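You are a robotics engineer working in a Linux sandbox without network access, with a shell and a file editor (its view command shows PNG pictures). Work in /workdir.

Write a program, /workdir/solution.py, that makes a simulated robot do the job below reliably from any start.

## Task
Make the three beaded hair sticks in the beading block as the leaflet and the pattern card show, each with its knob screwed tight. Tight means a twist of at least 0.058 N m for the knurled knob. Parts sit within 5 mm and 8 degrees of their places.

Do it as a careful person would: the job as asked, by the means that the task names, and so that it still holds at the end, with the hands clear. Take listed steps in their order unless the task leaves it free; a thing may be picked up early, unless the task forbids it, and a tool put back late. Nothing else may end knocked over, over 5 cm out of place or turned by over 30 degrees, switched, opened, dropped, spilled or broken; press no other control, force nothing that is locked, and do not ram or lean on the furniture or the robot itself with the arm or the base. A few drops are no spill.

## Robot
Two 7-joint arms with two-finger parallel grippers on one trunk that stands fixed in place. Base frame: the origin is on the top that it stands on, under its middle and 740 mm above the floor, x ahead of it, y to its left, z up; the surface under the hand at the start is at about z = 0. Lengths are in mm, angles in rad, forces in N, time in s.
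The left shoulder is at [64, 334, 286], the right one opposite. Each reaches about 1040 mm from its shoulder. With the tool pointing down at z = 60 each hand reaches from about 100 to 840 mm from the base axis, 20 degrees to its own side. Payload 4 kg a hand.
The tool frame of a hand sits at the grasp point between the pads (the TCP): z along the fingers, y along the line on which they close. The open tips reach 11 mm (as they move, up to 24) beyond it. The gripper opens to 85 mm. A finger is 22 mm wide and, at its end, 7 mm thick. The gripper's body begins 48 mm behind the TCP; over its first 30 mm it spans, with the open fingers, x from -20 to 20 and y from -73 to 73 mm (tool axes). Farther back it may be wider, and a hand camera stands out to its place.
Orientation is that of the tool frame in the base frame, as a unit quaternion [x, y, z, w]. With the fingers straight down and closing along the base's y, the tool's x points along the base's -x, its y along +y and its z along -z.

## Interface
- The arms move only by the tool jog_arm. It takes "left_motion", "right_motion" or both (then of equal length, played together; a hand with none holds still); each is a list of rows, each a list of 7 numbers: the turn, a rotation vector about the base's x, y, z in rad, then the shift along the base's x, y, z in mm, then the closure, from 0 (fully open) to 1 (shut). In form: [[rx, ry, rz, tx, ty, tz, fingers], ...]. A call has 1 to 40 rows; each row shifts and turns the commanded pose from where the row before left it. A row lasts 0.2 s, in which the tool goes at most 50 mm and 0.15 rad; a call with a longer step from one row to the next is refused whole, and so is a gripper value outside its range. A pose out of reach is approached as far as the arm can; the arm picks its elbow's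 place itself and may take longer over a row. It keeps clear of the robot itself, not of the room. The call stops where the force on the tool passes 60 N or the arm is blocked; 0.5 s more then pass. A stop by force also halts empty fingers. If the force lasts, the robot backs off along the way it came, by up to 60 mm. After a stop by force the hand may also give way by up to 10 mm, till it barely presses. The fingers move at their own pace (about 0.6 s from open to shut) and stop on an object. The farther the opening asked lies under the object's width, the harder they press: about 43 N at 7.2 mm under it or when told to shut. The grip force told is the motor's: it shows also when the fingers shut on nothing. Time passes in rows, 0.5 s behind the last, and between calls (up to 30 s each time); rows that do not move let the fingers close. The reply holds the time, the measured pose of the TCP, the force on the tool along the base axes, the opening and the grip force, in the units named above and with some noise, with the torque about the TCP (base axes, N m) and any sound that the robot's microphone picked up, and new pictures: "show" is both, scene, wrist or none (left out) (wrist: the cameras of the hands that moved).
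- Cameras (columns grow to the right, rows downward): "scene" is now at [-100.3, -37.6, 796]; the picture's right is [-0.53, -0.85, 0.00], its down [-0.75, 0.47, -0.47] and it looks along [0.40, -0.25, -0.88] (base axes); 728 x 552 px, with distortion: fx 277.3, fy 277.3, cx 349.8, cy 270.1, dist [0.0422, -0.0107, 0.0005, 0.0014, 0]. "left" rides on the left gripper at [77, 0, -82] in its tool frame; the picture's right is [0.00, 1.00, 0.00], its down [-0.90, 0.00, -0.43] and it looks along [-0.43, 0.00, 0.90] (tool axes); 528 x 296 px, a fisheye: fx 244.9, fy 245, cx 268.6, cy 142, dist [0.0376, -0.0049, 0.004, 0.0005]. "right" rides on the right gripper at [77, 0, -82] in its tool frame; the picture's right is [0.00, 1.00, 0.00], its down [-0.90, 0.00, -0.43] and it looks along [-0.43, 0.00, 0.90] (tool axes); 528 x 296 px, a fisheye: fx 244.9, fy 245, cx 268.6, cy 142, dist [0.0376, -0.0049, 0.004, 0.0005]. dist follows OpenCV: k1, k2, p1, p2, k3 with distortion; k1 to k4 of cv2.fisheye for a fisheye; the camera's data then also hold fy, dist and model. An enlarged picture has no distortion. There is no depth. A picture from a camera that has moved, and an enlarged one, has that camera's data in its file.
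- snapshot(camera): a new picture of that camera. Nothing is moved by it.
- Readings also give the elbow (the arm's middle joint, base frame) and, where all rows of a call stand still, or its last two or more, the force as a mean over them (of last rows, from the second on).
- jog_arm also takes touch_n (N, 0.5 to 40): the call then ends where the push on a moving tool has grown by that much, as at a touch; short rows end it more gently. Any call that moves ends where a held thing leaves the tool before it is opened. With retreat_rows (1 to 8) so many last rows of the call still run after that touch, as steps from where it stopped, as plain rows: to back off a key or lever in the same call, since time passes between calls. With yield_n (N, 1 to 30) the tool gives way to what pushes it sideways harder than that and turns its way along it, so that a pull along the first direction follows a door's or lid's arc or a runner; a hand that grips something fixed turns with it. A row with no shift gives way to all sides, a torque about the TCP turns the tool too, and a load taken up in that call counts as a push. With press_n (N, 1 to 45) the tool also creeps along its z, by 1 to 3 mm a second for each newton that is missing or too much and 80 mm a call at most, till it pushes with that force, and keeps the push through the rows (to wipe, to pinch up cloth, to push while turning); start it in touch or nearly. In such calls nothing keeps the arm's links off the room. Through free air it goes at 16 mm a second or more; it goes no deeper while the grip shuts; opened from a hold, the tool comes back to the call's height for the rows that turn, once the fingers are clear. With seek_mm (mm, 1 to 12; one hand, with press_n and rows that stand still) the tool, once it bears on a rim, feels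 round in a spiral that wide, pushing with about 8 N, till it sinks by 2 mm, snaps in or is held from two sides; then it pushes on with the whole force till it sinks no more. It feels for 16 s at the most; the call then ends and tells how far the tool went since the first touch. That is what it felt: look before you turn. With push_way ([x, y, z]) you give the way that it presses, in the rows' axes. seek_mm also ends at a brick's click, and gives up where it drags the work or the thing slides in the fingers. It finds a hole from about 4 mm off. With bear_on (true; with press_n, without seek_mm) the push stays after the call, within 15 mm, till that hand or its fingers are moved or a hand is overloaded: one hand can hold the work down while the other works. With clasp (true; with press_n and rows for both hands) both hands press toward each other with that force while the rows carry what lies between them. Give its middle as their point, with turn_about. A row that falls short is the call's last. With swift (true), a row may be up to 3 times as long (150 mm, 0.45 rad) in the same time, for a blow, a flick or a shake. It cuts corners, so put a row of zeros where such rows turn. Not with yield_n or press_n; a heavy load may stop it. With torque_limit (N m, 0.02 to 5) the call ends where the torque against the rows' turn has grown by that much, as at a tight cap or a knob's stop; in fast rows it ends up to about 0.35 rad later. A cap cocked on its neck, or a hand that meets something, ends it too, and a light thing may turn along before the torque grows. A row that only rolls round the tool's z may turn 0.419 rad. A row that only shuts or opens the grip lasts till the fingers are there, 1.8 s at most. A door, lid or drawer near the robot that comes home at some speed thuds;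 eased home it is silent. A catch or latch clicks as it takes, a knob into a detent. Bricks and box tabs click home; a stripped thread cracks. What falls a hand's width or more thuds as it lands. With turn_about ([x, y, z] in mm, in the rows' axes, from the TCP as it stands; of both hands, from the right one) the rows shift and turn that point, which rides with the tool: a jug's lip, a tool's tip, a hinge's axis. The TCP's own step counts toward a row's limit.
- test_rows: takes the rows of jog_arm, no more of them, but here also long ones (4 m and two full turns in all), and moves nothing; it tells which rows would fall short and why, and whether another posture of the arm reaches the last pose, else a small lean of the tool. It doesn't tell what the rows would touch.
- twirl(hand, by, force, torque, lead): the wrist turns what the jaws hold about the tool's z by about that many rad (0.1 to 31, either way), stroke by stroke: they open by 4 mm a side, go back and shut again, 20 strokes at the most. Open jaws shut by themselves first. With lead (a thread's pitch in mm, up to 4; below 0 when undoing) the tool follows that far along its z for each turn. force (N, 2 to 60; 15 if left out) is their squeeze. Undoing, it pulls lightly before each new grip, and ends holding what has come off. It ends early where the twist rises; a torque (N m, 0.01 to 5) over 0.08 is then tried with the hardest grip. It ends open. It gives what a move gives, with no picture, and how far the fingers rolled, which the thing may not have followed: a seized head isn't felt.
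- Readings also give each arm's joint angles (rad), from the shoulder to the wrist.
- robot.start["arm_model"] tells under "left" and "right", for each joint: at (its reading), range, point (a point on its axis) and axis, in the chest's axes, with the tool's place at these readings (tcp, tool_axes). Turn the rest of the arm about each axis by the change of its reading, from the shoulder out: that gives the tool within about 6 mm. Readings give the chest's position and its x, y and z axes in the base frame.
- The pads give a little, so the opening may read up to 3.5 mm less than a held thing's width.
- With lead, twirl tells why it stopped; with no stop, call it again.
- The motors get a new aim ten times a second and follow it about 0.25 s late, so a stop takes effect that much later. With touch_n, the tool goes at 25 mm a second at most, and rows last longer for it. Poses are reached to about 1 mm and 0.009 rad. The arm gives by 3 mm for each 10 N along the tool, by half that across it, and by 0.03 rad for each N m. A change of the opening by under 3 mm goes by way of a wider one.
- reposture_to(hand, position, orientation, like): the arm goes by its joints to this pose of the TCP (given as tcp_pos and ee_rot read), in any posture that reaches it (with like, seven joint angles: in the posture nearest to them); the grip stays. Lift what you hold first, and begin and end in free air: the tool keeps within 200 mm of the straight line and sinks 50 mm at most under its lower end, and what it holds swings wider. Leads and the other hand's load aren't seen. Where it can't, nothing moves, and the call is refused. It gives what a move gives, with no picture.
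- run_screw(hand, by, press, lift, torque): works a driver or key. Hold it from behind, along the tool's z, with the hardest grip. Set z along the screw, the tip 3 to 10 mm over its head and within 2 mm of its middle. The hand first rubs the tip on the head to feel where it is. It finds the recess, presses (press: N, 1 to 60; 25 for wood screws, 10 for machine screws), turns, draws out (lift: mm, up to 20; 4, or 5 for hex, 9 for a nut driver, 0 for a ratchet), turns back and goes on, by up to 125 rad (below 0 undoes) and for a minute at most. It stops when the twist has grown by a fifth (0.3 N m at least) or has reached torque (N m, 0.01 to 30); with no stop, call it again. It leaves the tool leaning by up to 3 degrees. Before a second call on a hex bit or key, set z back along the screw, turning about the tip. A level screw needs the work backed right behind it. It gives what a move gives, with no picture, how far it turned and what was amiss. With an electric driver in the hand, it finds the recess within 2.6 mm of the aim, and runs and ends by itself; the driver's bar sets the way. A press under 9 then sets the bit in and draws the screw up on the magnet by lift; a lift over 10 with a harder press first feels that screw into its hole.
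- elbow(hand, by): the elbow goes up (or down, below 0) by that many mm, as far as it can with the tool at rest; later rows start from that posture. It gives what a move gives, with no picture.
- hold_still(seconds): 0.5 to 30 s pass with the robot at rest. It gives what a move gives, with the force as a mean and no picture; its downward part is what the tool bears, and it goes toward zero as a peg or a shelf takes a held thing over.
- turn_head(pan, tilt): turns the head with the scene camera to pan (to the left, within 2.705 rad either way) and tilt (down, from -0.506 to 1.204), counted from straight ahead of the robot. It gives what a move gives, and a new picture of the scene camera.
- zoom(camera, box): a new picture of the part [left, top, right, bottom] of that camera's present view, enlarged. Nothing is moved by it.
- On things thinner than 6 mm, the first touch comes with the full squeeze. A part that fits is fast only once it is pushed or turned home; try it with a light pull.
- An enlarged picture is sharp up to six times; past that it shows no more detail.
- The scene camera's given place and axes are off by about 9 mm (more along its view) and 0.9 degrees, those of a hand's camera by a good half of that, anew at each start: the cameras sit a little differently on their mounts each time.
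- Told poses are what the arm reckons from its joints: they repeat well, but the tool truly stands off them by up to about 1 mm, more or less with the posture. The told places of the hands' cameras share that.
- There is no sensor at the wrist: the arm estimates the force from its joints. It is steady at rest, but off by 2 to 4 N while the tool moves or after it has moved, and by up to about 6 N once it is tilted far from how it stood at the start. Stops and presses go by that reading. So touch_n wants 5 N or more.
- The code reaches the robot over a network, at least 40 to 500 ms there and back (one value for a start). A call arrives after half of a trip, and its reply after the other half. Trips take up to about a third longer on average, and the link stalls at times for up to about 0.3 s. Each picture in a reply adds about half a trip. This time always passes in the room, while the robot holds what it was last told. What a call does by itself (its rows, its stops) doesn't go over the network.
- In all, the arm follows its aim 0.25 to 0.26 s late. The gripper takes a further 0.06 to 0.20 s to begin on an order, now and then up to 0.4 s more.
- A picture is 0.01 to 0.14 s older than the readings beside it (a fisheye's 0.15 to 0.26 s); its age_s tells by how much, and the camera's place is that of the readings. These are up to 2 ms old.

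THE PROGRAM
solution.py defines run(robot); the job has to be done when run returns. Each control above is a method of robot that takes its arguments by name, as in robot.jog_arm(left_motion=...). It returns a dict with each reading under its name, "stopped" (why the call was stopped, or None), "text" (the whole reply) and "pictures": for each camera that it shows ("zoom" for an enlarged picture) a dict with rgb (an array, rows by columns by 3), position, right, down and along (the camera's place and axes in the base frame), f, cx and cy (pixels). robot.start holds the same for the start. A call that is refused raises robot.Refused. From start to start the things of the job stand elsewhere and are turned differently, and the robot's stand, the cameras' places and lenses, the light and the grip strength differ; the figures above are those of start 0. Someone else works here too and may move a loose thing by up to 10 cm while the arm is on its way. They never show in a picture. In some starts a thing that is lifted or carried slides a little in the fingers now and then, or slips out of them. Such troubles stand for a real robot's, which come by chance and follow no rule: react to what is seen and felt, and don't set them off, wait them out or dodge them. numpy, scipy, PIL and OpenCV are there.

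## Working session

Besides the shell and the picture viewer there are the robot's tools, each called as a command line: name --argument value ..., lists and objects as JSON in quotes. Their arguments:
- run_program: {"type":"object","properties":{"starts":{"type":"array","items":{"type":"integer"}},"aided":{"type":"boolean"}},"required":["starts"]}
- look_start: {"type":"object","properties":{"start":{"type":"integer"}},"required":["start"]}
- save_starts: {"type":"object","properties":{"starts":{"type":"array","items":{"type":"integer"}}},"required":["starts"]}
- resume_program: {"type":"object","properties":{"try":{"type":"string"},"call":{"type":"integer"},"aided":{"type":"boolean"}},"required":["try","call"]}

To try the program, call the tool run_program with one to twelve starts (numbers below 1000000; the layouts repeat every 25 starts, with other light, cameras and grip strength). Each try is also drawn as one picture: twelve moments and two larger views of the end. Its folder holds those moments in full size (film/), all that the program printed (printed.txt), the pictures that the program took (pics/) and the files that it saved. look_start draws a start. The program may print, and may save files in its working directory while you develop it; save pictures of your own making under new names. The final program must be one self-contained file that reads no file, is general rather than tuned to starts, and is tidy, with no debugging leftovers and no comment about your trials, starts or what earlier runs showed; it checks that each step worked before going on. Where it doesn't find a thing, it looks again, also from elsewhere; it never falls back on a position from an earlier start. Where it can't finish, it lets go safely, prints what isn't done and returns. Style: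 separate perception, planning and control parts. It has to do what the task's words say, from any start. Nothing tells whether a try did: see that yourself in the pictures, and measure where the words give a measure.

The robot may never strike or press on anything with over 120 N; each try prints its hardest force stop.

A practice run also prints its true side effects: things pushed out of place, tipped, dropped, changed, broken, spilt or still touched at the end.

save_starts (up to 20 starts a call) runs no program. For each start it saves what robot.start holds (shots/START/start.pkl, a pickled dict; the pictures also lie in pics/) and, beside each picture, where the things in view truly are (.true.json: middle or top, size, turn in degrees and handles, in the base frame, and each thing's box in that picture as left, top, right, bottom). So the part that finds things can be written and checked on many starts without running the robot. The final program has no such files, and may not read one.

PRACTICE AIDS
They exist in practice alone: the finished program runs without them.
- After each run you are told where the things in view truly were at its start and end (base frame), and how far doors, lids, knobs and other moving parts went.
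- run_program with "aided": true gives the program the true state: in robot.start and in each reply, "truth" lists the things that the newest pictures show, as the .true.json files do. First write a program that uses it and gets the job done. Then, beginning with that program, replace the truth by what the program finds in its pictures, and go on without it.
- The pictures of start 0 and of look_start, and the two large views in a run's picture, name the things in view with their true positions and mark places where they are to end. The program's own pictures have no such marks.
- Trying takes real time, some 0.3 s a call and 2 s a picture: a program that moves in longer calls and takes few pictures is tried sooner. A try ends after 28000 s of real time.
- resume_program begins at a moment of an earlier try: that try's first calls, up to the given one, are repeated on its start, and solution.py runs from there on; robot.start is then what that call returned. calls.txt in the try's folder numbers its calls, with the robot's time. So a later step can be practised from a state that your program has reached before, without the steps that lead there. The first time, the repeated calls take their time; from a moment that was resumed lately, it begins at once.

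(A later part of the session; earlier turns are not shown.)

```bash
cd /workdir; sed -n 940,1180p runs/030_start0/log.txt | cut -c1-210
```

```text
      * is_shown (True, 'brass', 0.49, 'brass', array([429.8, -38.5, 172.3]), 'TRUE knurled knob [429.9 -39.6 173. ] tilt 0 yaw -9.0')
 763 t=1291.2 cpu= 0.3 jog_a r [1] [429.9 -39.8 194.9] o=22.0 g=0 F=[-0.1  0.  -1.2] open_to<screw_on<add_knob
 764 t=1292.4 cpu= 0.0 jog_a r [3] [429.6 -40.  260.8] o=22.0 g=0 F=[-1.8 -0.4  0.2] glide<rise<screw_on<add_knob
 765 t=1293.5 cpu= 0.0 jog_a l [1] [430.2 -34.8  85.7] o=27.9 g=0 F=[-2.3  3.9  0. ] open_to<add_knob
 766 t=1297.0 cpu= 0.0 repos r [] [ 550.9 -190.3  240.2] o=22.0 g=0 F=[ 1.8 -0.5 -0.5] q=[-2.01, 0.26, -0.85, 2.05, -0.32, 1.14, -1.03] dq=0.04 reach<go_to<rest<add_knob
 767 t=1298.2 cpu= 0.0 jog_a r [1] [ 550.8 -190.2  240.1] o=60.1 g=0 F=[ 1.8 -0.3 -0.6] open_to<reach<go_to<rest<add_knob
 768 t=1300.6 cpu= 0.0 jog_a l [9] [421.6  32.2 258.3] o=27.9 g=0 F=[-2.3  2.9 -0.4] glide<add_knob
==== STEP add_knob [array([505.7, -40.2,  50. ])] t 1300.6
 769 t=1304.5 cpu= 0.0 repos l [] [-19.8 209.6 450.4] o=27.9 g=0 F=[-2.1 -0.7  0.2] q=[1.08, -0.3, -0.04, 1.64, -0.01, 1.8, -0.34] dq=0.08 reach<go_to<rest<fetch<add_knob
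 770 t=1305.7 cpu= 0.0 jog_a l [1] [-19.7 209.4 450.4] o=60.1 g=0 F=[-1.6 -0.4  0.3] open_to<reach<go_to<rest<fetch<add_knob
 771 t=1309.7 cpu= 0.6 repos r [] [545.  -33.7 207.5] o=60.1 g=0 F=[ 0.  -0.1 -0.5] q=[-0.97, 0.22, -0.83, 2.04, 0.2, 0.96, -0.49] dq=0.06 reach<take<fetch<add_knob
 772 t=1310.7 cpu= 0.0 jog_a r [1] [545.  -33.7 207.4] o=27.9 g=0 F=[ 0.2  0.  -0.9] open_to<reach<take<fetch<add_knob
 773 t=1311.8 cpu= 0.0 hold_ r [0.5] [545.  -33.7 207.4] o=27.9 g=0 F=[ 0.3 -0.1 -0.9] wait<close_up<examine<take<fetch<add_knob
 774 t=1311.8 cpu= 0.0 zoom r [[226, 54, 314, 142]] close_up<examine<take<fetch<add_knob
      * is_shown (True, 'brass', 0.37, 'brass', array([548.8, -35.8,   7. ]), 'TRUE hair stick [504.2 -38.9  89. ] tilt 1 yaw -34.0')
      * measure_part ('brass', array([545.3, -33.5,   7. ]), ('brass', 'q=0.43 at=[548.8 -35.8   7. ] axis=[-0.73, -0.68, 0.0]'), 'TRUE hair stick [504.2 -38.9  89. ] tilt 1 yaw -34.0')
 775 t=1316.8 cpu= 1.9 repos r [] [ 521.3 -190.5  270.2] o=27.9 g=0 F=[ 0.1 -1.7 -0.4] q=[-1.43, 0.11, -0.02, 2.07, -0.49, 1.38, -0.74] dq=0.02 reach<go_to<rest<fetch<add_knob
 776 t=1318.3 cpu= 0.0 repos r [] [ 521.3 -190.3  199.7] o=27.9 g=0 F=[-0.4 -1.7  0. ] q=[-1.42, 0.25, -0.0, 2.2, -0.53, 1.15, -0.61] dq=0.01 reach<go_to<rest<fetch<add_knob
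 777 t=1319.5 cpu= 0.0 jog_a r [1] [ 520.9 -190.1  199.4] o=60.1 g=0 F=[-0.5 -1.3  0.7] open_to<reach<go_to<rest<fetch<add_knob
 778 t=1323.6 cpu= 0.2 repos l [] [507.4   4.9 196.6] o=60.1 g=0 F=[-2.5  1.5 -0.5] q=[1.08, 0.95, -0.03, 0.76, -0.14, 1.13, 0.52] dq=0.03 reach<take<fetch<add_knob
 779 t=1324.8 cpu= 0.0 jog_a l [1] [507.3   5.  196.8] o=27.9 g=0 F=[-2.4  1.9 -0.2] open_to<reach<take<fetch<add_knob
 780 t=1325.8 cpu= 0.0 hold_ r [0.5] [ 521.  -190.2  199.5] o=60.1 g=0 F=[-0.1 -0.7 -0.1] wait<close_up<examine<take<fetch<add_knob
 781 t=1325.8 cpu= 0.0 zoom l [[223, 60, 311, 148]] close_up<examine<take<fetch<add_knob
      * is_shown (False, 'brass', 0.38, 'white', array([549.6, -35.2,   7. ]), 'TRUE hair stick [504.2 -38.9  89. ] tilt 1 yaw -34.0')
      * measure_part ('brass', array([548.8, -35.8,   7. ]), None, 'TRUE hair stick [504.2 -38.9  89. ] tilt 1 yaw -34.0')
 782 t=1326.9 cpu= 0.2 jog_a l [1] [507.3   5.  196.8] o=27.9 g=0 F=[-2.3  1.4 -0.4] glide<examine<take<fetch<add_knob
 783 t=1328.0 cpu= 0.0 hold_ r [0.5] [ 521.  -190.2  199.5] o=60.1 g=0 F=[-0.1 -0.7  0.3] wait<look<examine<take<fetch<add_knob
 784 t=1328.0 cpu= 0.0 snaps l [] look<examine<take<fetch<add_knob
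 785 t=1328.0 cpu= 0.0 zoom l [[164, 1, 370, 207]] close_up<examine<take<fetch<add_knob
PRINT trying again: the brass part is not where it was
 786 t=1332.0 cpu= 0.1 repos l [] [ 50.3 249.5 429.9] o=27.9 g=0 F=[-0.6  0.5  0.4] q=[0.92, -0.17, 0.03, 1.62, 0.0, 1.69, -0.1] dq=0.03 reach<go_to<rest<fetch<add_knob
 787 t=1333.2 cpu= 0.0 jog_a l [1] [ 50.6 249.3 429.8] o=60.1 g=0 F=[-0.7  0.3 -0.2] open_to<reach<go_to<rest<fetch<add_knob
 788 t=1336.2 cpu= 0.0 repos r [] [ 450.5 -190.4  330.4] o=60.1 g=0 F=[ 0.3  0.9 -0.4] q=[-1.2, -0.35, -0.25, 2.04, -0.09, 1.44, -1.38] dq=0.01 reach<go_to<visit<search<choose<fetch<add_knob
 789 t=1337.4 cpu= 0.0 jog_a r [1] [ 450.6 -190.4  330.3] o=84.7 g=0 F=[ 0.5  1.2 -0.7] open_to<reach<go_to<visit<search<choose<fetch<add_knob
 790 t=1338.5 cpu= 0.0 hold_ r [0.5] [ 450.6 -190.4  330.3] o=84.7 g=0 F=[ 0.5  1.5 -0.6] wait<look<scan<search<choose<fetch<add_knob
 791 t=1338.5 cpu= 0.0 snaps r [] look<scan<search<choose<fetch<add_knob
 792 t=1338.5 cpu= 0.0 zoom r [[85, 0, 274, 189]] scan<search<choose<fetch<add_knob
 793 t=1338.5 cpu= 0.0 zoom r [[253, 0, 442, 189]] scan<search<choose<fetch<add_knob
 794 t=1342.2 cpu= 0.0 repos r [] [ 800.7 -189.9  329.8] o=84.7 g=0 F=[-0.3 -1.7  0.6] q=[-0.79, 0.53, -0.0, 1.08, 0.0, 1.54, -1.57] dq=0.01 reach<go_to<visit<search<choose<fetch<add_knob
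 795 t=1343.3 cpu= 0.0 hold_ r [0.5] [ 800.7 -189.9  329.9] o=84.7 g=0 F=[-0.2 -1.8  0.5] wait<look<scan<search<choose<fetch<add_knob
 796 t=1343.3 cpu= 0.0 snaps r [] look<scan<search<choose<fetch<add_knob
 797 t=1343.3 cpu= 0.0 zoom r [[85, 0, 274, 189]] scan<search<choose<fetch<add_knob
 798 t=1343.3 cpu= 0.0 zoom r [[253, 0, 442, 189]] scan<search<choose<fetch<add_knob
 799 t=1352.6 cpu= 0.0 repos r [] [800.4 -20.  329.9] o=84.7 g=0 F=[-1.3 -0.7 -0.6] q=[-0.48, 0.6, -0.01, 0.95, 0.01, 1.59, 1.25] dq=0.01 reach<go_to<visit<search<choose<fetch<add_knob
 800 t=1353.7 cpu= 0.0 hold_ r [0.5] [800.4 -20.  329.9] o=84.7 g=0 F=[-1.3 -0.6 -0.9] wait<look<scan<search<choose<fetch<add_knob
 801 t=1353.7 cpu= 0.0 snaps r [] look<scan<search<choose<fetch<add_knob
 802 t=1353.7 cpu= 0.0 zoom r [[85, 0, 274, 189]] scan<search<choose<fetch<add_knob
 803 t=1353.7 cpu= 0.0 zoom r [[253, 0, 442, 189]] scan<search<choose<fetch<add_knob
 804 t=1357.4 cpu= 0.0 repos r [] [450.6 -20.2 329.9] o=84.7 g=0 F=[ 0.4  1.3 -0.6] q=[-0.03, -0.15, -0.02, 1.92, 0.0, 1.37, 0.8] dq=0.02 reach<go_to<visit<search<choose<fetch<add_knob
 805 t=1358.5 cpu= 0.0 hold_ r [0.5] [450.5 -20.2 329.7] o=84.7 g=0 F=[ 0.3  0.8 -0.7] wait<look<scan<search<choose<fetch<add_knob
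 806 t=1358.5 cpu= 0.0 snaps r [] look<scan<search<choose<fetch<add_knob
 807 t=1358.5 cpu= 0.0 zoom r [[85, 0, 274, 189]] scan<search<choose<fetch<add_knob
 808 t=1358.5 cpu= 0.0 zoom r [[253, 0, 442, 189]] scan<search<choose<fetch<add_knob
 809 t=1362.9 cpu= 1.1 repos r [] [285.5 -43.2 196.9] o=84.7 g=0 F=[-0.5  0.8  0.8] q=[0.82, 0.06, -0.04, 2.28, 0.07, 1.15, 0.16] dq=0.04 reach<take<fetch<add_knob
 810 t=1364.3 cpu= 0.0 jog_a r [1] [285.6 -43.1 196.8] o=28.4 g=0 F=[-0.4  0.9  0.8] open_to<reach<take<fetch<add_knob
 811 t=1365.4 cpu= 0.0 hold_ r [0.5] [285.6 -43.1 196.8] o=28.4 g=0 F=[-0.2  0.8  0.7] wait<close_up<examine<take<fetch<add_knob
 812 t=1365.4 cpu= 0.0 zoom r [[227, 46, 315, 134]] close_up<examine<take<fetch<add_knob
      * is_shown (True, 'brass', 0.58, 'brass', array([300.5, -98.1,   7. ]), 'TRUE hair stick [356.4 -38.2  89. ] tilt 2 yaw -62.0')
      * measure_part ('brass', array([300.7, -99.4,   7. ]), ('brass', 'q=0.66 at=[300.5 -98.1   7. ] axis=[0.77, -0.64, 0.0]'), 'TRUE hair stick [356.4 -38.2  89. ] tilt 2 yaw -62.0')
 813 t=1368.7 cpu= 1.4 repos r [] [313.   14.2 299.2] o=28.4 g=0 F=[-0.5  0.3 -0.4] q=[0.49, -0.18, -0.0, 2.05, -0.07, 1.34, 0.11] dq=0.01 reach<go_to<rest<fetch<add_knob
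 814 t=1372.1 cpu= 0.0 repos r [] [ 550.6 -190.6  240. ] o=28.4 g=0 F=[1.1 0.3 0.1] q=[-0.6, 0.19, 0.83, 2.09, -0.57, 1.32, -0.66] dq=0.03 reach<go_to<rest<fetch<add_knob
 815 t=1373.3 cpu= 0.0 jog_a r [1] [ 550.5 -190.4  240. ] o=60.5 g=0 F=[ 0.8  0.7 -0.4] open_to<reach<go_to<rest<fetch<add_knob
 816 t=1377.7 cpu= 0.5 repos l [] [259.4 -57.3 196.7] o=60.1 g=0 F=[-1.5  2.2  0.3] q=[1.35, 0.48, -0.05, 1.67, -0.06, 0.65, 0.22] dq=0.05 reach<take<fetch<add_knob
 817 t=1378.8 cpu= 0.0 jog_a l [1] [259.6 -57.1 196.6] o=27.9 g=0 F=[-1.5  1.9  0.4] open_to<reach<take<fetch<add_knob
 818 t=1379.9 cpu= 0.0 hold_ r [0.5] [ 550.4 -190.5  240. ] o=60.5 g=0 F=[-0.3  1.1 -0.1] wait<close_up<examine<take<fetch<add_knob
 819 t=1379.9 cpu= 0.0 zoom l [[223, 60, 311, 148]] close_up<examine<take<fetch<add_knob
      * is_shown (True, 'brass', 0.68, 'brass', array([301. , -98.4,   7. ]), 'TRUE hair stick [356.4 -38.2  89. ] tilt 2 yaw -62.0')
      * measure_part ('brass', array([300.5, -98.1,   7. ]), ('brass', 'q=0.78 at=[301.  -98.4   7. ] axis=[0.75, -0.66, 0.0]'), 'TRUE hair stick [356.4 -38.2  89. ] tilt 2 yaw -62.0')
 820 t=1389.5 cpu= 1.4 repos l [] [256.5 -64.8 192.9] o=27.9 g=0 F=[-1.2  1.1  0.6] q=[1.44, 0.51, 0.02, 1.61, -0.05, 0.73, -2.25] dq=0.02 reach<take<fetch<add_knob
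 821 t=1389.5 cpu= 0.0 test_ l [2] reach<take<fetch<add_knob
 822 t=1390.8 cpu= 0.0 jog_a l [1] [255.5 -65.3 193. ] o=29.9 g=0 F=[-0.7  0.2  0.4] open_to<reach<take<fetch<add_knob
 823 t=1392.0 cpu= 0.0 jog_a l [3] [281.6 -87.5  83.2] o=29.9 g=0 F=[-1.9  1.1  1.2] glide<reach<take<fetch<add_knob
 824 t=1393.1 cpu= 0.0 hold_ r [0.5] [ 550.4 -190.5  240. ] o=60.5 g=0 F=[-0.6  0.5 -0.1] wait<close_up<examine<take<fetch<add_knob
 825 t=1393.1 cpu= 0.0 zoom l [[225, 89, 313, 177]] close_up<examine<take<fetch<add_knob
      * is_shown (True, 'brass', 0.54, 'brass', array([301.2, -98.6,   7. ]), 'TRUE hair stick [356.4 -38.2  89. ] tilt 2 yaw -62.0')
      * measure_part ('brass', array([301. , -98.4,   7. ]), ('brass', 'q=0.67 at=[301.2 -98.6   7. ] axis=[0.76, -0.65, 0.0]'), 'TRUE hair stick [356.4 -38.2  89. ] tilt 2 yaw -62.0')
 826 t=1393.1 cpu= 1.3 test_ l [2] reach<take<fetch<add_knob
 827 t=1395.5 cpu= 0.0 jog_a l [1] [280.9 -87.3  82.9] o=29.9 g=0 F=[-0.2  1.   0.2] glide<reach<take<fetch<add_knob
 828 t=1398.4 cpu= 0.0 jog_a l [12, 8] [293.  -97.2  29.8] o=29.9 g=0 F=[-2.1  2.   0.7] feel_to<pick_up<take<fetch<add_knob
 829 t=1399.6 cpu= 0.0 jog_a l [1] [294.7 -98.3  35.6] o=8.4 g=42 F=[-0.5  1.7  7.8] grip<pick_up<take<fetch<add_knob
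 830 t=1401.5 cpu= 0.0 jog_a l [1] [294.6 -98.4  35.6] o=29.9 g=0 F=[-0.7  1.3  0.4] open_to<pick_up<take<fetch<add_knob
 831 t=1403.3 cpu= 0.0 jog_a l [6] [253.4 -65.  187.9] o=29.9 g=0 F=[-1.6  0.7 -1. ] glide<pick_up<take<fetch<add_knob
PRINT trying again: the left hand fell short
 832 t=1409.5 cpu= 0.1 repos l [] [-19.7 209.4 450.2] o=29.9 g=0 F=[-0.8  0.  -0.8] q=[1.16, -0.3, 0.0, 1.64, 0.0, 1.8, -0.37] dq=0.01 reach<go_to<rest<fetch<add_knob
 833 t=1410.7 cpu= 0.0 jog_a l [1] [-19.6 209.4 450.1] o=60.1 g=0 F=[-1.   0.   0.2] open_to<reach<go_to<rest<fetch<add_knob
 834 t=1413.8 cpu= 0.2 repos r [] [ 357.  -113.2  196.8] o=60.5 g=0 F=[-1.7  0.2 -0.3] q=[-0.48, -0.09, 0.04, 2.42, -0.19, 1.12, -0.42] dq=0.04 reach<take<fetch<add_knob
 835 t=1414.8 cpu= 0.0 jog_a r [1] [ 357.  -113.2  196.8] o=28.4 g=0 F=[-2.2 -0.1 -0.5] open_to<reach<take<fetch<add_knob
 836 t=1415.9 cpu= 0.0 hold_ r [0.5] [ 357.  -113.2  196.8] o=28.4 g=0 F=[-2.4  0.2 -0.7] wait<close_up<examine<take<fetch<add_knob
 837 t=1415.9 cpu= 0.0 zoom r [[226, 45, 314, 133]] close_up<examine<take<fetch<add_knob
      * is_shown (np.False_, 'brass', 0.03, 'white', array([ 304.1, -101. ,    7. ]), 'TRUE hair stick [356.4 -38.2  89. ] tilt 2 yaw -62.0')
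      * measure_part ('brass', array([301.2, -98.6,   7. ]), None, 'TRUE hair stick [356.4 -38.2  89. ] tilt 2 yaw -62.0')
 838 t=1417.0 cpu= 0.2 jog_a r [1] [ 357.  -113.2  196.8] o=28.4 g=0 F=[-2.3  0.5 -0.7] glide<examine<take<fetch<add_knob
 839 t=1418.1 cpu= 0.0 hold_ r [0.5] [ 357.  -113.2  196.8] o=28.4 g=0 F=[-2.3  0.7 -0.6] wait<look<examine<take<fetch<add_knob
 840 t=1418.1 cpu= 0.0 snaps r [] look<examine<take<fetch<add_knob
 841 t=1418.1 cpu= 0.0 zoom r [[161, 0, 379, 218]] close_up<examine<take<fetch<add_knob
PRINT trying again: the brass part is not where it was
 842 t=1418.1 cpu= 0.3 test_ r [1] reach<take<fetch<add_knob
 843 t=1419.5 cpu= 0.0 jog_a r [1] [ 388.7 -139.5  197.2] o=28.4 g=0 F=[-0.2  0.8  0.3] glide<reach<take<fetch<add_knob
 844 t=1420.6 cpu= 0.0 hold_ r [0.5] [ 388.6 -139.2  197.1] o=28.4 g=0 F=[-0.5  0.7  0.8] wait<close_up<examine<take<fetch<add_knob
 845 t=1420.6 cpu= 0.0 zoom r [[226, 45, 314, 133]] close_up<examine<take<fetch<add_knob
      * is_shown (True, 'brass', 0.49, 'brass', array([ 332. , -124.1,    7. ]), 'TRUE hair stick [356.4 -38.2  89. ] tilt 2 yaw -62.0')
      * measure_part ('brass', array([ 332.4, -124.2,    7. ]), ('brass', 'q=0.55 at=[ 332.  -124.1    7. ] axis=[-0.37, 0.93, 0.0]'), 'TRUE hair stick [356.4 -38.2  89. ] tilt 2 yaw -62.0')
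 846 t=1429.7 cpu= 0.8 repos r [] [ 478.1 -186.5  114. ] o=28.4 g=0 F=[0.5 1.5 0. ] q=[-0.64, 0.92, 0.56, 1.85, -0.38, 1.56, -2.84] dq=0.05 reach<take<fetch<add_knob
 847 t=1429.7 cpu= 0.0 test_ r [2] reach<take<fetch<add_knob
 848 t=1431.1 cpu= 0.0 jog_a r [1] [ 478.1 -186.5  114. ] o=26.4 g=0 F=[0.6 1.3 0.3] open_to<reach<take<fetch<add_knob
 849 t=1432.4 cpu= 0.0 jog_a r [3] [ 388.9 -148.4   53.5] o=26.4 g=0 F=[-0.1  0.6 -0.7] glide<reach<take<fetch<add_knob
 850 t=1433.5 cpu= 0.0 hold_ r [0.5] [ 388.8 -148.3   53.3] o=26.4 g=0 F=[ 0.1  0.6 -0.3] wait<close_up<examine<take<fetch<add_knob
 851 t=1433.5 cpu= 0.0 zoom r [[227, 110, 315, 198]] close_up<examine<take<fetch<add_knob
      * is_shown (True, 'brass', 0.43, 'brass', array([ 332.1, -123.9,    7. ]), 'TRUE hair stick [356.4 -38.2  89. ] tilt 2 yaw -62.0')
      * measure_part ('brass', array([ 332. , -124.1,    7. ]), ('brass', 'q=0.52 at=[ 332.1 -123.9    7. ] axis=[-0.35, 0.94, 0.0]'), 'TRUE hair stick [356.4 -38.2  89. ] tilt 2 yaw -62.0')
 852 t=1433.5 cpu= 0.8 test_ r [2] reach<take<fetch<add_knob
 853 t=1435.3 cpu= 0.0 jog_a r [1] [ 388.9 -149.1   53.3] o=26.4 g=0 F=[0.3 1.  1.2] glide<reach<take<fetch<add_knob
 854 t=1438.1 cpu= 0.0 jog_a r [11, 8] [ 345.4 -130.    24.5] o=26.4 g=0 F=[-1.9  0.5 -0.2] feel_to<pick_up<take<fetch<add_knob
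 855 t=1439.3 cpu= 0.0 jog_a r [1] [ 345.3 -129.9   24.5] o=12.8 g=43 F=[-2.   0.6  0. ] grip<pick_up<take<fetch<add_knob
 856 t=1441.1 cpu= 0.0 jog_a r [6] [ 476.4 -189.4  114.8] o=12.8 g=43 F=[-1.   1.6 -0.6] glide<pick_up<take<fetch<add_knob
   REFUSED reposture_to right reach<put_down<fetch<add_knob [ 722.8 -501.7  263.9] [-1.06, 0.24, 0.36, 2.14, 0.54, -0.07, -1.22] it found no way there; nothing moved
 857 t=1445.3 cpu= 0.0 repos r [] [ 555.1 -410.8   95.5] o=12.8 g=42 F=[-0.4  0.6 -1. ] q=[-0.81, 0.58, 0.55, 2.01, 0.04, 0.75, -1.96] dq=0.05 reach<put_down<fetch<add_knob
   REFUSED reposture_to right reach<put_down<fetch<add_knob [ 722.8 -501.7  263.9] [-1.06, 0.24, 0.36, 2.14, 0.54, -0.07, -1.22] it found no way there; nothing moved
 858 t=1447.6 cpu= 0.0 repos r [] [ 637.9 -484.7  154.1] o=12.8 g=43 F=[-0.5  0.1 -1. ] q=[-0.9, 0.4, 0.5, 2.09, 0.26, 0.34, -1.57] dq=0.04 reach<put_down<fetch<add_knob
 859 t=1449.8 cpu= 0.0 repos r [] [ 722.4 -501.6  264.3] o=12.8 g=42 F=[1.5 1.8 1.3] q=[-1.07, 0.23, 0.35, 2.15, 0.57, -0.07, -1.25] dq=0.04 reach<put_down<fetch<add_knob
 860 t=1454.5 cpu= 0.0 repos r [] [687.2  46.5 135.4] o=12.8 g=43 F=[ 2.1 -2.  -0.1] q=[-0.86, 0.71, -0.03, 2.21, 1.51, -0.96, -0.26] dq=0.03 reach<put_down<fetch<add_knob
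 861 t=1454.5 cpu= 0.0 test_ r [2] reach<put_down<fetch<add_knob
 862 t=1455.8 cpu= 0.0 jog_a r [3] [687.2  45.8  39.1] o=12.8 g=43 F=[ 1.5 -1.8 -0.8] glide<reach<put_down<fetch<add_knob
 863 t=1458.0 cpu= 0.0 jog_a r [8, 6] [687.1  46.   24.7] o=12.8 g=43 F=[ 1.  -1.2  0.7] feel_to<put_down<fetch<add_knob
 864 t=1459.0 cpu= 0.0 jog_a r [1] [687.   46.   24.5] o=24.9 g=0 F=[ 0.8 -1.1 -0.2] open_to<put_down<fetch<add_knob
 865 t=1460.5 cpu= 0.0 jog_a r [5] [687.3  45.5 135. ] o=24.9 g=0 F=[ 2.9 -2.1 -0.5] glide<put_down<fetch<add_knob
 866 t=1462.9 cpu= 0.2 repos r [] [905.9 -43.1 310.7] o=24.9 g=0 F=[ 3.  -0.1 -0.4] q=[-0.88, 0.43, -0.12, 1.9, 1.26, -0.49, -0.22] dq=0.02 reach<take<fetch<add_knob
 867 t=1468.3 cpu= 0.0 repos r [] [690.7  60.  206.9] o=24.9 g=0 F=[ 0.6 -1.6 -2.3] q=[-0.26, 0.5, -0.03, 1.52, 0.02, 1.12, -0.3] dq=0.03 reach<take<fetch<add_knob
 868 t=1468.3 cpu= 0.0 test_ r [2] reach<take<fetch<add_knob
 869 t=1469.7 cpu= 0.0 jog_a r [1] [691.1  60.  206.8] o=27.5 g=0 F=[ 0.9 -1.2 -1.5] open_to<reach<take<fetch<add_knob
 870 t=1470.8 cpu= 0.0 hold_ r [0.5] [691.1  60.  206.8] o=27.5 g=0 F=[ 1.  -0.8 -1.4] wait<close_up<examine<take<fetch<add_knob
 871 t=1470.8 cpu= 0.0 zoom r [[226, 54, 314, 142]] close_up<examine<take<fetch<add_knob
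      * is_shown (True, 'brass', 0.68, 'brass', array([691.1,  60.3,   7. ]), 'TRUE hair stick [504.2 -38.9  89. ] tilt 1 yaw -34.0')
      * measure_part ('brass', array([690.8,  59.9,   7. ]), ('brass', 'q=0.77 at=[691.1  60.3   7. ] axis=[0.86, 0.51, 0.0]'), 'TRUE hair stick [504.2 -38.9  89. ] tilt 1 yaw -34.0')
 872 t=1470.8 cpu= 0.3 test_ r [2] reach<take<fetch<add_knob
 873 t=1472.5 cpu= 0.0 jog_a r [1] [691.1  60.  206.8] o=26.0 g=0 F=[ 1.1 -1.2 -1.4] open_to<reach<take<fetch<add_knob
 874 t=1474.7 cpu= 0.0 jog_a r [8] [693.4  69.3  81. ] o=26.0 g=0 F=[-0.6 -0.8 -1.2] glide<reach<take<fetch<add_knob
 875 t=1475.8 cpu= 0.0 hold_ r [0.5] [693.5  69.   81.4] o=26.0 g=0 F=[-0.8 -0.9 -1.2] wait<close_up<examine<take<fetch<add_knob
 876 t=1475.8 cpu= 0.0 zoom r [[227, 95, 315, 183]] close_up<examine<take<fetch<add_knob
      * is_shown (True, 'brass', 0.55, 'brass', array([691.3,  60.4,   7. ]), 'TRUE hair stick [504.2 -38.9  89. ] tilt 1 yaw -34.0')
      * measure_part ('brass', array([691.1,  60.3,   7. ]), ('brass', 'q=0.70 at=[691.3  60.4   7. ] axis=[0.87, 0.49, 0.0]'), 'TRUE hair stick [504.2 -38.9  89. ] tilt 1 yaw -34.0')
 877 t=1475.8 cpu= 0.3 test_ r [2] reach<take<fetch<add_knob
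 878 t=1477.2 cpu= 0.0 jog_a r [1] [694.4  69.4  81.5] o=26.0 g=0 F=[-1.1 -1.1 -1.2] glide<reach<take<fetch<add_knob
 879 t=1480.1 cpu= 0.0 jog_a r [11, 8] [690.7  58.5  27.2] o=26.0 g=0 F=[-1.2  2.9  0.3] feel_to<pick_up<take<fetch<add_knob
 880 t=1481.1 cpu= 0.0 jog_a r [1] [690.7  58.4  27. ] o=13.6 g=43 F=[-1.4  2.6  0.7] grip<pick_up<take<fetch<add_knob
 881 t=1482.9 cpu= 0.0 jog_a r [6] [700.   92.3 193.6] o=13.6 g=43 F=[ 0.2  1.6 -1.4] glide<pick_up<take<fetch<add_knob
 882 t=1492.7 cpu= 1.9 repos r [] [734.3  56.3 129.6] o=13.6 g=43 F=[-1.1  0.1  0.3] q=[-0.8, 1.28, -0.23, 0.88, -0.66, 1.82, 2.34] dq=0.02 reach<put_down<fetch<add_knob
 883 t=1492.7 cpu= 0.0 test_ r [2] reach<put_down<fetch<add_knob
 884 t=1494.0 cpu= 0.0 jog_a r [3] [735.1  56.4  35.2] o=13.6 g=42 F=[0.7 0.8 1.1] glide<reach<put_down<fetch<add_knob
 885 t=1496.0 cpu= 0.0 jog_a r [8, 6] [735.2  55.6  26.7] o=13.6 g=42 F=[-1.   0.3  0.8] STOP stopped in row 7 (right hand): the force on the tool changed feel_to<put_down<fetch<add_knob
 886 t=1497.0 cpu= 0.0 jog_a r [1] [735.2  55.7  27. ] o=26.0 g=0 F=[-1.8  0.8  2. ] open_to<put_down<fetch<add_knob
 887 t=1498.6 cpu= 0.0 jog_a r [5] [734.8  55.2 130.5] o=26.0 g=0 F=[ 0.5  0.2 -1.3] glide<put_down<fetch<add_knob
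 888 t=1501.4 cpu= 0.1 repos r [] [721.2  69.5 226.3] o=26.0 g=0 F=[ 1.4 -0.7 -0.1] q=[-0.26, 0.55, -0.01, 1.37, 0.01, 1.22, 1.82] dq=0.01 reach<take<fetch<add_knob
 889 t=1501.4 cpu= 0.0 test_ r [2] reach<take<fetch<add_knob
 890 t=1502.8 cpu= 0.0 jog_a r [1] [721.1  69.6 225.8] o=27.9 g=0 F=[ 1.8 -0.8  0. ] open_to<reach<take<fetch<add_knob
 891 t=1503.8 cpu= 0.0 hold_ r [0.5] [721.1  69.6 225.8] o=27.9 g=0 F=[ 1.8 -0.8 -0.1] wait<close_up<examine<take<fetch<add_knob
 892 t=1503.8 cpu= 0.0 zoom r [[227, 53, 315, 141]] close_up<examine<take<fetch<add_knob
      * is_shown (True, 'brass', 0.39, 'brass', array([729.6,  61.9,   7. ]), 'TRUE hair stick [504.2 -38.9  89. ] tilt 1 yaw -34.0')
      * measure_part ('brass', array([721.1,  69.9,  25.7]), ('brass', 'q=0.44 at=[729.6  61.9   7. ] axis=[-0.24, 0.97, 0.0]'), 'TRUE hair stick [504.2 -38.9  89. ] tilt 1 yaw -34.0')
 893 t=1505.8 cpu= 0.3 repos r [] [700.8  79.7 193.8] o=27.9 g=0 F=[ 1.  -0.8  0.7] q=[-0.1, 0.51, 0.0, 1.58, 0.24, 0.99, 1.79] dq=0.00 reach<take<fetch<add_knob
 894 t=1505.8 cpu= 0.0 test_ r [2] reach<take<fetch<add_knob
 895 t=1507.1 cpu= 0.0 jog_a r [1] [701.   79.5 194. ] o=25.5 g=0 F=[ 1.7 -0.3  0. ] open_to<reach<take<fetch<add_knob
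 896 t=1508.3 cpu= 0.0 jog_a r [3] [722.   66.3  81. ] o=25.5 g=0 F=[-0.5  1.1  1.1] glide<reach<take<fetch<add_knob
 897 t=1509.4 cpu= 0.0 hold_ r [0.5] [721.9  66.5  81.1] o=25.5 g=0 F=[-0.4  0.7  1. ] wait<close_up<examine<take<fetch<add_knob
 898 t=1509.4 cpu= 0.0 zoom r [[227, 94, 315, 182]] close_up<examine<take<fetch<add_knob
      * is_shown (True, 'brass', 0.61, 'brass', array([732. ,  60.4,   7. ]), 'TRUE hair stick [504.2 -38.9  89. ] tilt 1 yaw -34.0')
      * measure_part ('brass', array([729.6,  61.9,   7. ]), ('brass', 'q=0.68 at=[732.   60.4   7. ] axis=[-0.86, -0.5, 0.0]'), 'TRUE hair stick [504.2 -38.9  89. ] tilt 1 yaw -34.0')
 899 t=1521.3 cpu= 0.6 repos r [] [723.2  28.7 193.9] o=25.5 g=0 F=[ 1.7 -0.1  0.3] q=[-0.16, 0.48, 0.42, 1.66, -0.45, 0.97, -1.85] dq=0.03 reach<take<fetch<add_knob
 900 t=1521.3 cpu= 0.0 test_ r [2] reach<take<fetch<add_knob
 901 t=1522.6 cpu= 0.0 jog_a r [3] [730.4  51.8  81.2] o=25.5 g=0 F=[-0.5 -1.   0.1] glide<reach<take<fetch<add_knob
 902 t=1525.4 cpu= 0.0 jog_a r [11, 8] [733.3  62.4  27.5] o=25.5 g=0 F=[-1.1 -0.1 -0.5] feel_to<pick_up<take<fetch<add_knob
 903 t=1526.3 cpu= 0.0 jog_a r [1] [733.3  62.4  27.6] o=13.2 g=43 F=[-0.2 -0.5 -0.8] grip<pick_up<take<fetch<add_knob
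 904 t=1528.1 cpu= 0.0 jog_a r [6] [723.2  28.1 194.5] o=13.2 g=43 F=[-0.5 -0.6 -0.3] glide<pick_up<take<fetch<add_knob
 905 t=1534.4 cpu= 1.9 repos r [] [867.8 210.2 424. ] o=13.2 g=42 F=[ 2.5 -0.9 -1.4] q=[-0.03, 0.36, 0.19, 1.63, 0.28, 0.03, -1.31] dq=0.03 reach<put_down<fetch<add_knob
 906 t=1541.1 cpu= 0.0 repos r [] [715.4  39.5 129.6] o=13.2 g=43 F=[ 1.8 -0.2  0.7] q=[-0.93, 0.89, -0.01, 2.12, 1.5, -1.18, -0.15] dq=0.01 reach<put_down<fetch<add_knob
 907 t=1541.1 cpu= 0.0 test_ r [2] reach<put_down<fetch<add_knob
 908 t=1542.5 cpu= 0.0 jog_a r [3] [715.   40.1  35. ] o=13.2 g=43 F=[2.1 0.1 0.1] glide<reach<put_down<fetch<add_knob
 909 t=1544.5 cpu= 0.0 jog_a r [8, 6] [715.4  40.2  26.7] o=13.2 g=43 F=[1.5 1.8 2.4] STOP stopped in row 7 (right hand): the force on the tool changed feel_to<put_down<fetch<add_knob
 910 t=1545.5 cpu= 0.0 jog_a r [1] [715.4  40.1  27.2] o=24.9 g=0 F=[1.8 1.3 3. ] open_to<put_down<fetch<add_knob
 911 t=1547.1 cpu= 0.0 jog_a r [5] [715.2  39.9 130.1] o=24.9 g=0 F=[ 1.1 -0.8 -1.2] glide<put_down<fetch<add_knob
 912 t=1552.6 cpu= 0.2 repos r [] [ 737.6 -365.1   97.5] o=24.9 g=0 F=[0.  0.3 0. ] q=[-0.98, 0.56, 0.02, 1.97, 0.63, 0.4, -0.3] dq=0.02 reach<take<fetch<add_knob
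 913 t=1555.7 cpu= 0.0 repos r [] [720.5  60.4 226.6] o=24.9 g=0 F=[-0.5 -0.9  1.1] q=[-0.27, 0.54, -0.0, 1.39, 0.01, 1.21, -0.26] dq=0.01 reach<take<fetch<add_knob
 914 t=1555.7 cpu= 0.0 test_ r [2] reach<take<fetch<add_knob
 915 t=1557.1 cpu= 0.0 jog_a r [1] [721.   60.7 226. ] o=27.9 g=0 F=[-0.1 -0.9  1.7] open_to<reach<take<fetch<add_knob
 916 t=1558.2 cpu= 0.0 hold_ r [0.5] [721.   60.7 226. ] o=27.9 g=0 F=[ 0.4 -1.3  1.5] wait<close_up<examine<take<fetch<add_knob
 917 t=1558.2 cpu= 0.0 zoom r [[226, 55, 314, 143]] close_up<examine<take<fetch<add_knob
      * is_shown (True, 'brass', 0.38, 'brass', array([714.7,  53.8,   7. ]), 'TRUE hair stick [504.2 -38.9  89. ] tilt 1 yaw -34.0')
      * measure_part ('brass', array([720.7,  60.1,  26.1]), ('brass', 'q=0.47 at=[714.7  53.8   7. ] axis=[1.0, 0.03, 0.0]'), 'TRUE hair stick [504.2 -38.9  89. ] tilt 1 yaw -34.0')
 918 t=1558.2 cpu= 0.3 test_ r [2] reach<take<fetch<add_knob
 919 t=1560.0 cpu= 0.0 jog_a r [1] [721.   60.7 226. ] o=26.0 g=0 F=[ 0.4 -1.2  1.5] open_to<reach<take<fetch<add_knob
 920 t=1561.6 cpu= 0.0 jog_a r [5] [721.5  60.4  82. ] o=26.0 g=0 F=[-0.3  0.   1. ] glide<reach<take<fetch<add_knob
 921 t=1562.7 cpu= 0.0 hold_ r [0.5] [720.7  60.2  81.5] o=26.0 g=0 F=[-0.5  0.1  1.7] wait<close_up<examine<take<fetch<add_knob
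 922 t=1562.7 cpu= 0.0 zoom r [[226, 94, 314, 182]] close_up<examine<take<fetch<add_knob
      * is_shown (True, 'brass', 0.53, 'brass', array([710.5,  49.2,   7. ]), 'TRUE hair stick [504.2 -38.9  89. ] tilt 1 yaw -34.0')
      * measure_part ('brass', array([714.7,  53.8,   7. ]), ('brass', 'q=0.63 at=[710.5  49.2   7. ] axis=[-1.0, -0.04, 0.0]'), 'TRUE hair stick [504.2 -38.9  89. ] tilt 1 yaw -34.0')
 923 t=1571.1 cpu= 0.5 repos r [] [688.1  25.  194. ] o=26.0 g=0 F=[ 1.8 -0.4 -0.6] q=[0.25, 0.45, 0.86, 1.85, -0.59, 0.89, -2.22] dq=0.03 reach<take<fetch<add_knob
 924 t=1571.1 cpu= 0.0 test_ r [2] reach<take<fetch<add_knob
 925 t=1572.3 cpu= 0.0 jog_a r [3] [704.1  41.9  81.1] o=26.0 g=0 F=[-0.5 -0.3 -0.3] glide<reach<take<fetch<add_knob
 926 t=1575.1 cpu= 0.0 jog_a r [11, 8] [712.   50.6  26.9] o=26.0 g=0 F=[ 0.3 -1.1  0.6] feel_to<pick_up<take<fetch<add_knob
 927 t=1576.3 cpu= 0.0 jog_a r [1] [711.8  50.4  26.8] o=13.2 g=42 F=[-0.5 -0.5  0.6] grip<pick_up<take<fetch<add_knob
 928 t=1578.8 cpu= 0.0 jog_a r [6] [688.1  24.3 193.5] o=13.2 g=43 F=[ 1.5 -0.2 -0.6] glide<pick_up<take<fetch<add_knob
 929 t=1585.8 cpu= 1.9 repos r [] [812.7 -45.1 383.4] o=13.2 g=43 F=[0.7 2.  2.1] q=[0.28, 0.05, 0.81, 2.01, 0.12, 0.14, -1.39] dq=0.07 reach<put_down<fetch<add_knob
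   REFUSED reposture_to right reach<put_down<fetch<add_knob [756.9  46.3 132.6] [-0.4, 0.75, 0.3, 2.36, 0.72, -1.13, -0.21] it found no way there; nothing moved
 930 t=1590.0 cpu= 0.0 repos r [] [840.6 -15.3 265.2] o=13.2 g=42 F=[ 2.2 -1.   0.9] q=[-0.04, 0.39, 0.58, 2.2, 0.46, -0.5, -0.83] dq=0.04 reach<put_down<fetch<add_knob
 931 t=1592.9 cpu= 0.0 repos r [] [757.2  46.3 132.5] o=13.2 g=43 F=[ 1.6 -0.6 -1.1] q=[-0.44, 0.73, 0.27, 2.37, 0.73, -1.11, -0.2] dq=0.03 reach<put_down<fetch<add_knob
 932 t=1592.9 cpu= 0.0 test_ r [2] reach<put_down<fetch<add_knob
 933 t=1594.2 cpu= 0.0 jog_a r [3] [757.   46.1  37.1] o=13.2 g=43 F=[ 2.1 -0.6 -1.5] glide<reach<put_down<fetch<add_knob
 934 t=1596.4 cpu= 0.0 jog_a r [8, 6] [757.2  46.1  22. ] o=13.2 g=43 F=[ 2.9 -1.8 -0.6] feel_to<put_down<fetch<add_knob
 935 t=1597.4 cpu= 0.0 jog_a r [1] [757.1  46.2  21.9] o=24.9 g=0 F=[ 2.6 -1.6 -0.3] open_to<put_down<fetch<add_knob
 936 t=1599.0 cpu= 0.0 jog_a r [5] [756.4  46.  132.2] o=24.9 g=0 F=[ 2.2 -0.7  0.3] glide<put_down<fetch<add_knob
 937 t=1601.4 cpu= 0.2 repos r [] [916.4  -2.4 307.1] o=24.9 g=0 F=[3.2 0.  0.9] q=[-0.55, 0.46, 0.1, 2.0, 0.59, -0.59, -0.14] dq=0.02 reach<take<fetch<add_knob
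 938 t=1607.6 cpu= 0.0 repos r [] [771.   59.8 217.3] o=24.9 g=0 F=[ 0.5  0.9 -0.6] q=[-0.31, 0.65, 0.01, 1.23, -0.0, 1.26, -0.21] dq=0.01 reach<take<fetch<add_knob
 939 t=1607.6 cpu= 0.0 test_ r [2] reach<take<fetch<add_knob
 940 t=1609.0 cpu= 0.0 jog_a r [1] [771.   59.9 217.3] o=27.9 g=0 F=[ 0.3  0.7 -0.4] open_to<reach<take<fetch<add_knob
 941 t=1610.0 cpu= 0.0 hold_ r [0.5] [771.   59.9 217.3] o=27.9 g=0 F=[ 0.4  0.6 -0.3] wait<close_up<examine<take<fetch<add_knob
 942 t=1610.0 cpu= 0.0 zoom r [[226, 55, 314, 143]] close_up<examine<take<fetch<add_knob
      * is_shown (True, 'brass', 0.59, 'brass', array([769.5,  57.3,   7.5]), 'TRUE hair stick [504.2 -38.9  89. ] tilt 1 yaw -34.0')
      * measure_part ('brass', array([770.7,  60. ,  17.5]), ('brass', 'q=0.68 at=[769.5  57.3   7.5] axis=[0.0, 0.0, 1.0]'), 'TRUE hair stick [504.2 -38.9  89. ] tilt 1 yaw -34.0')
 943 t=1610.0 cpu= 1.3 test_ r [2] reach<take<fetch<add_knob
 944 t=1612.8 cpu= 0.0 jog_a r [1] [771.   59.9 217.3] o=26.0 g=0 F=[ 0.   0.5 -0.2] open_to<reach<take<fetch<add_knob
 945 t=1614.2 cpu= 0.0 jog_a r [4] [769.5  57.3  81.6] o=26.0 g=0 F=[ 1.6 -0.3 -1.2] glide<reach<take<fetch<add_knob
 946 t=1615.3 cpu= 0.0 hold_ r [0.5] [768.8  57.2  81.2] o=26.0 g=0 F=[ 0.6 -0.2 -1.3] wait<close_up<examine<take<fetch<add_knob
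 947 t=1615.3 cpu= 0.0 zoom r [[227, 103, 315, 191]] close_up<examine<take<fetch<add_knob
      * is_shown (True, 'brass', 0.66, 'brass', array([769.3,  57.4,   7.5]), 'TRUE hair stick [504.2 -38.9  89. ] tilt 1 yaw -34.0')
      * measure_part ('brass', array([769.5,  57.3,   7.5]), ('brass', 'q=0.71 at=[769.3  57.4   7.5] axis=[0.0, 0.0, 1.0]'), 'TRUE hair stick [504.2 -38.9  89. ] tilt 1 yaw -34.0')
 948 t=1615.3 cpu= 1.3 test_ r [2] reach<take<fetch<add_knob
 949 t=1617.6 cpu= 0.0 jog_a r [1] [768.8  57.2  81.2] o=26.0 g=0 F=[ 0.6 -0.1 -1.4] glide<reach<take<fetch<add_knob
 950 t=1620.6 cpu= 0.0 jog_a r [12, 8] [769.   57.3  24.7] o=26.0 g=0 F=[ 0.6 -0.6 -0.8] feel_to<pick_up<take<fetch<add_knob
 951 t=1621.8 cpu= 0.0 jog_a r [1] [769.   57.3  24.7] o=13.6 g=43 F=[ 1.  -0.6 -0.6] grip<pick_up<take<fetch<add_knob
 952 t=1623.6 cpu= 0.0 jog_a r [6] [769.4  56.9 196.1] o=13.6 g=43 F=[ 1.2  0.7 -0.9] glide<pick_up<take<fetch<add_knob
 953 t=1626.5 cpu= 0.0 repos r [] [ 550.4 -190.4  240.3] o=13.6 g=43 F=[ 0.3 -1.   0.3] q=[-0.6, 0.19, 0.82, 2.09, -0.56, 1.31, -0.67] dq=0.03 reach<go_to<rest<add_knob
 954 t=1631.1 cpu= 0.4 repos l [] [496.7  34.1 256.4] o=60.1 g=0 F=[-1.8  3.5  0.9] q=[0.8, 0.97, -0.0, 0.78, -0.85, 1.33, -1.53] dq=0.01 reach<add_knob
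 955 t=1631.1 cpu= 0.0 test_ l [2] reach<add_knob
 956 t=1632.4 cpu= 0.0 jog_a l [1] [495.9  33.9 256.7] o=27.9 g=0 F=[-2.4  2.6  1.1] open_to<reach<add_knob
 957 t=1633.9 cpu= 0.0 jog_a l [4] [501.9 -10.2 107.4] o=27.9 g=0 F=[-3.1  3.6  1.3] glide<reach<add_knob
 958 t=1635.9 cpu= 0.0 jog_a l [7, 10] [504.1 -34.7  84.8] o=27.9 g=0 F=[-2.8  3.5  0.5] feel_to<add_knob
 959 t=1641.7 cpu= 0.2 repos r [] [505.9 -41.  259.8] o=13.6 g=42 F=[-0.4 -1.1 -0.6] q=[-0.08, -0.02, 0.13, 2.04, 0.0, 1.12, 0.99] dq=0.13 reach<come_over<screw_on<add_knob
 960 t=1641.7 cpu= 0.0 test_ r [2] reach<come_over<screw_on<add_knob
 961 t=1642.6 cpu= 0.0 jog_a r [1] [505.7 -44.6 225. ] o=13.6 g=43 F=[-1.4  0.1 -1.3] glide<sight<put_on<start<screw_on<add_knob
 962 t=1643.7 cpu= 0.0 hold_ r [0.5] [505.8 -44.5 225.1] o=13.6 g=43 F=[-1.3  0.5 -1. ] wait<close_up<sight<put_on<start<screw_on<add_knob
 963 t=1643.7 cpu= 0.0 zoom r [[228, 137, 316, 225]] close_up<sight<put_on<start<screw_on<add_knob
```

```bash
cd /workdir; cat dev/t_feas.py; tail -50 dev/feas_a.txt | cut -c1-200; nproc
```

```text
_m=open('/workdir/dev/mock.py').read(); exec(_m[:_m.index("if __name__")])
def setup(s,beads=2):
    robot=MockRobot(); job=Job(robot); b=job.station.bench=load_bench(s)
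    for h in(job.station.left,job.station.right): h.glide(moved(h.aim,40*UP)); job.survey.rest(h)
    b.sticks=[]
    for k in b.stacks: k.standing=True; k.beads=beads
    return job,b
def best(job,hand,part,pose):
    p=next(grasp_plans(job.station.planner(hand,part),Fit(part.shape,pose,1,1)),None)
    if p is None: return None
    e=p.way[-1]; return f'l{math.degrees(math.atan2(e[2,0],-e[2,2])):.0f}c{p.cost:.0f}'
if __name__=='__main__':
  for s in map(int,sys.argv[1:]):
    job,b=setup(s); print('== layout',s,len(b.parts),flush=True)
    for part in b.parts:
        sh=part.shape; z=MAT_HEIGHT*(b.mat.inside(part.place)>0); out=[]
        for yaw in np.arange(0,sh.pitch-.01,sh.pitch/3) if not sh.is_round else [0]:
            pose=frame(at_height(part.place,z+sh.height/2),heading(yaw))
            r=best(job,job.station.right,part,pose)
            out.append(r or 'LEFT:'+str(best(job,job.station.left,part,pose)))
        if any(not o.startswith('l0c') or int(o[3:])>9 for o in out): print('  ',part.colour,part.votes,uv(part.place)[:2].round(),out,flush=True)
== layout 0 15
   yellow 8 [580. -64.] ['l-25c17', 'LEFT:None', 'LEFT:None']
   green 8 [ 482. -201.] ['l-12c11', 'l-12c11', 'l-12c11']
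   brass 7 [ 485. -243.] ['l-12c11']
   white 7 [ 399. -159.] ['l-25c13']
   red 6 [ 293. -111.] ['l48c21']
== layout 1 15
   white 8 [ 405. -147.] ['l-25c13']
== layout 2 15
   brass 9 [454. -93.] ['l-35c15']
   red 8 [ 499. -168.] ['l-12c11']
   green 8 [ 429. -200.] ['l-25c12', 'l-25c12', 'l-25c12']
   blue 8 [ 501. -104.] ['l-25c11', 'l58c18', 'l-25c12']
   yellow 7 [ 365. -104.] ['l48c18', 'l58c18', 'l58c18']
   teal 5 [349.  27.] ['l25c14', 'l-35c17', 'l-35c16']
   brass 2 [517. 148.] ['LEFT:None']
== layout 3 15
   brass 8 [396. -98.] ['l-35c15']
   purple 8 [ 477. -131.] ['l-12c10']
   red 4 [283. -93.] ['l36c20']
== layout 4 15
   green 9 [ 473. -256.] ['l-12c11', 'l-12c11', 'l-12c11']
   brass 8 [ 515. -165.] ['l-12c11']
   red 8 [ 420. -162.] ['l-25c13']
   white 8 [ 404. -100.] ['l-35c16']
   pink 7 [ 366. -149.] ['l-35c13']
== layout 5 15
   pink 7 [ 384. -224.] ['l-35c12']
   white 7 [ 442. -129.] ['l-25c12']
2
```

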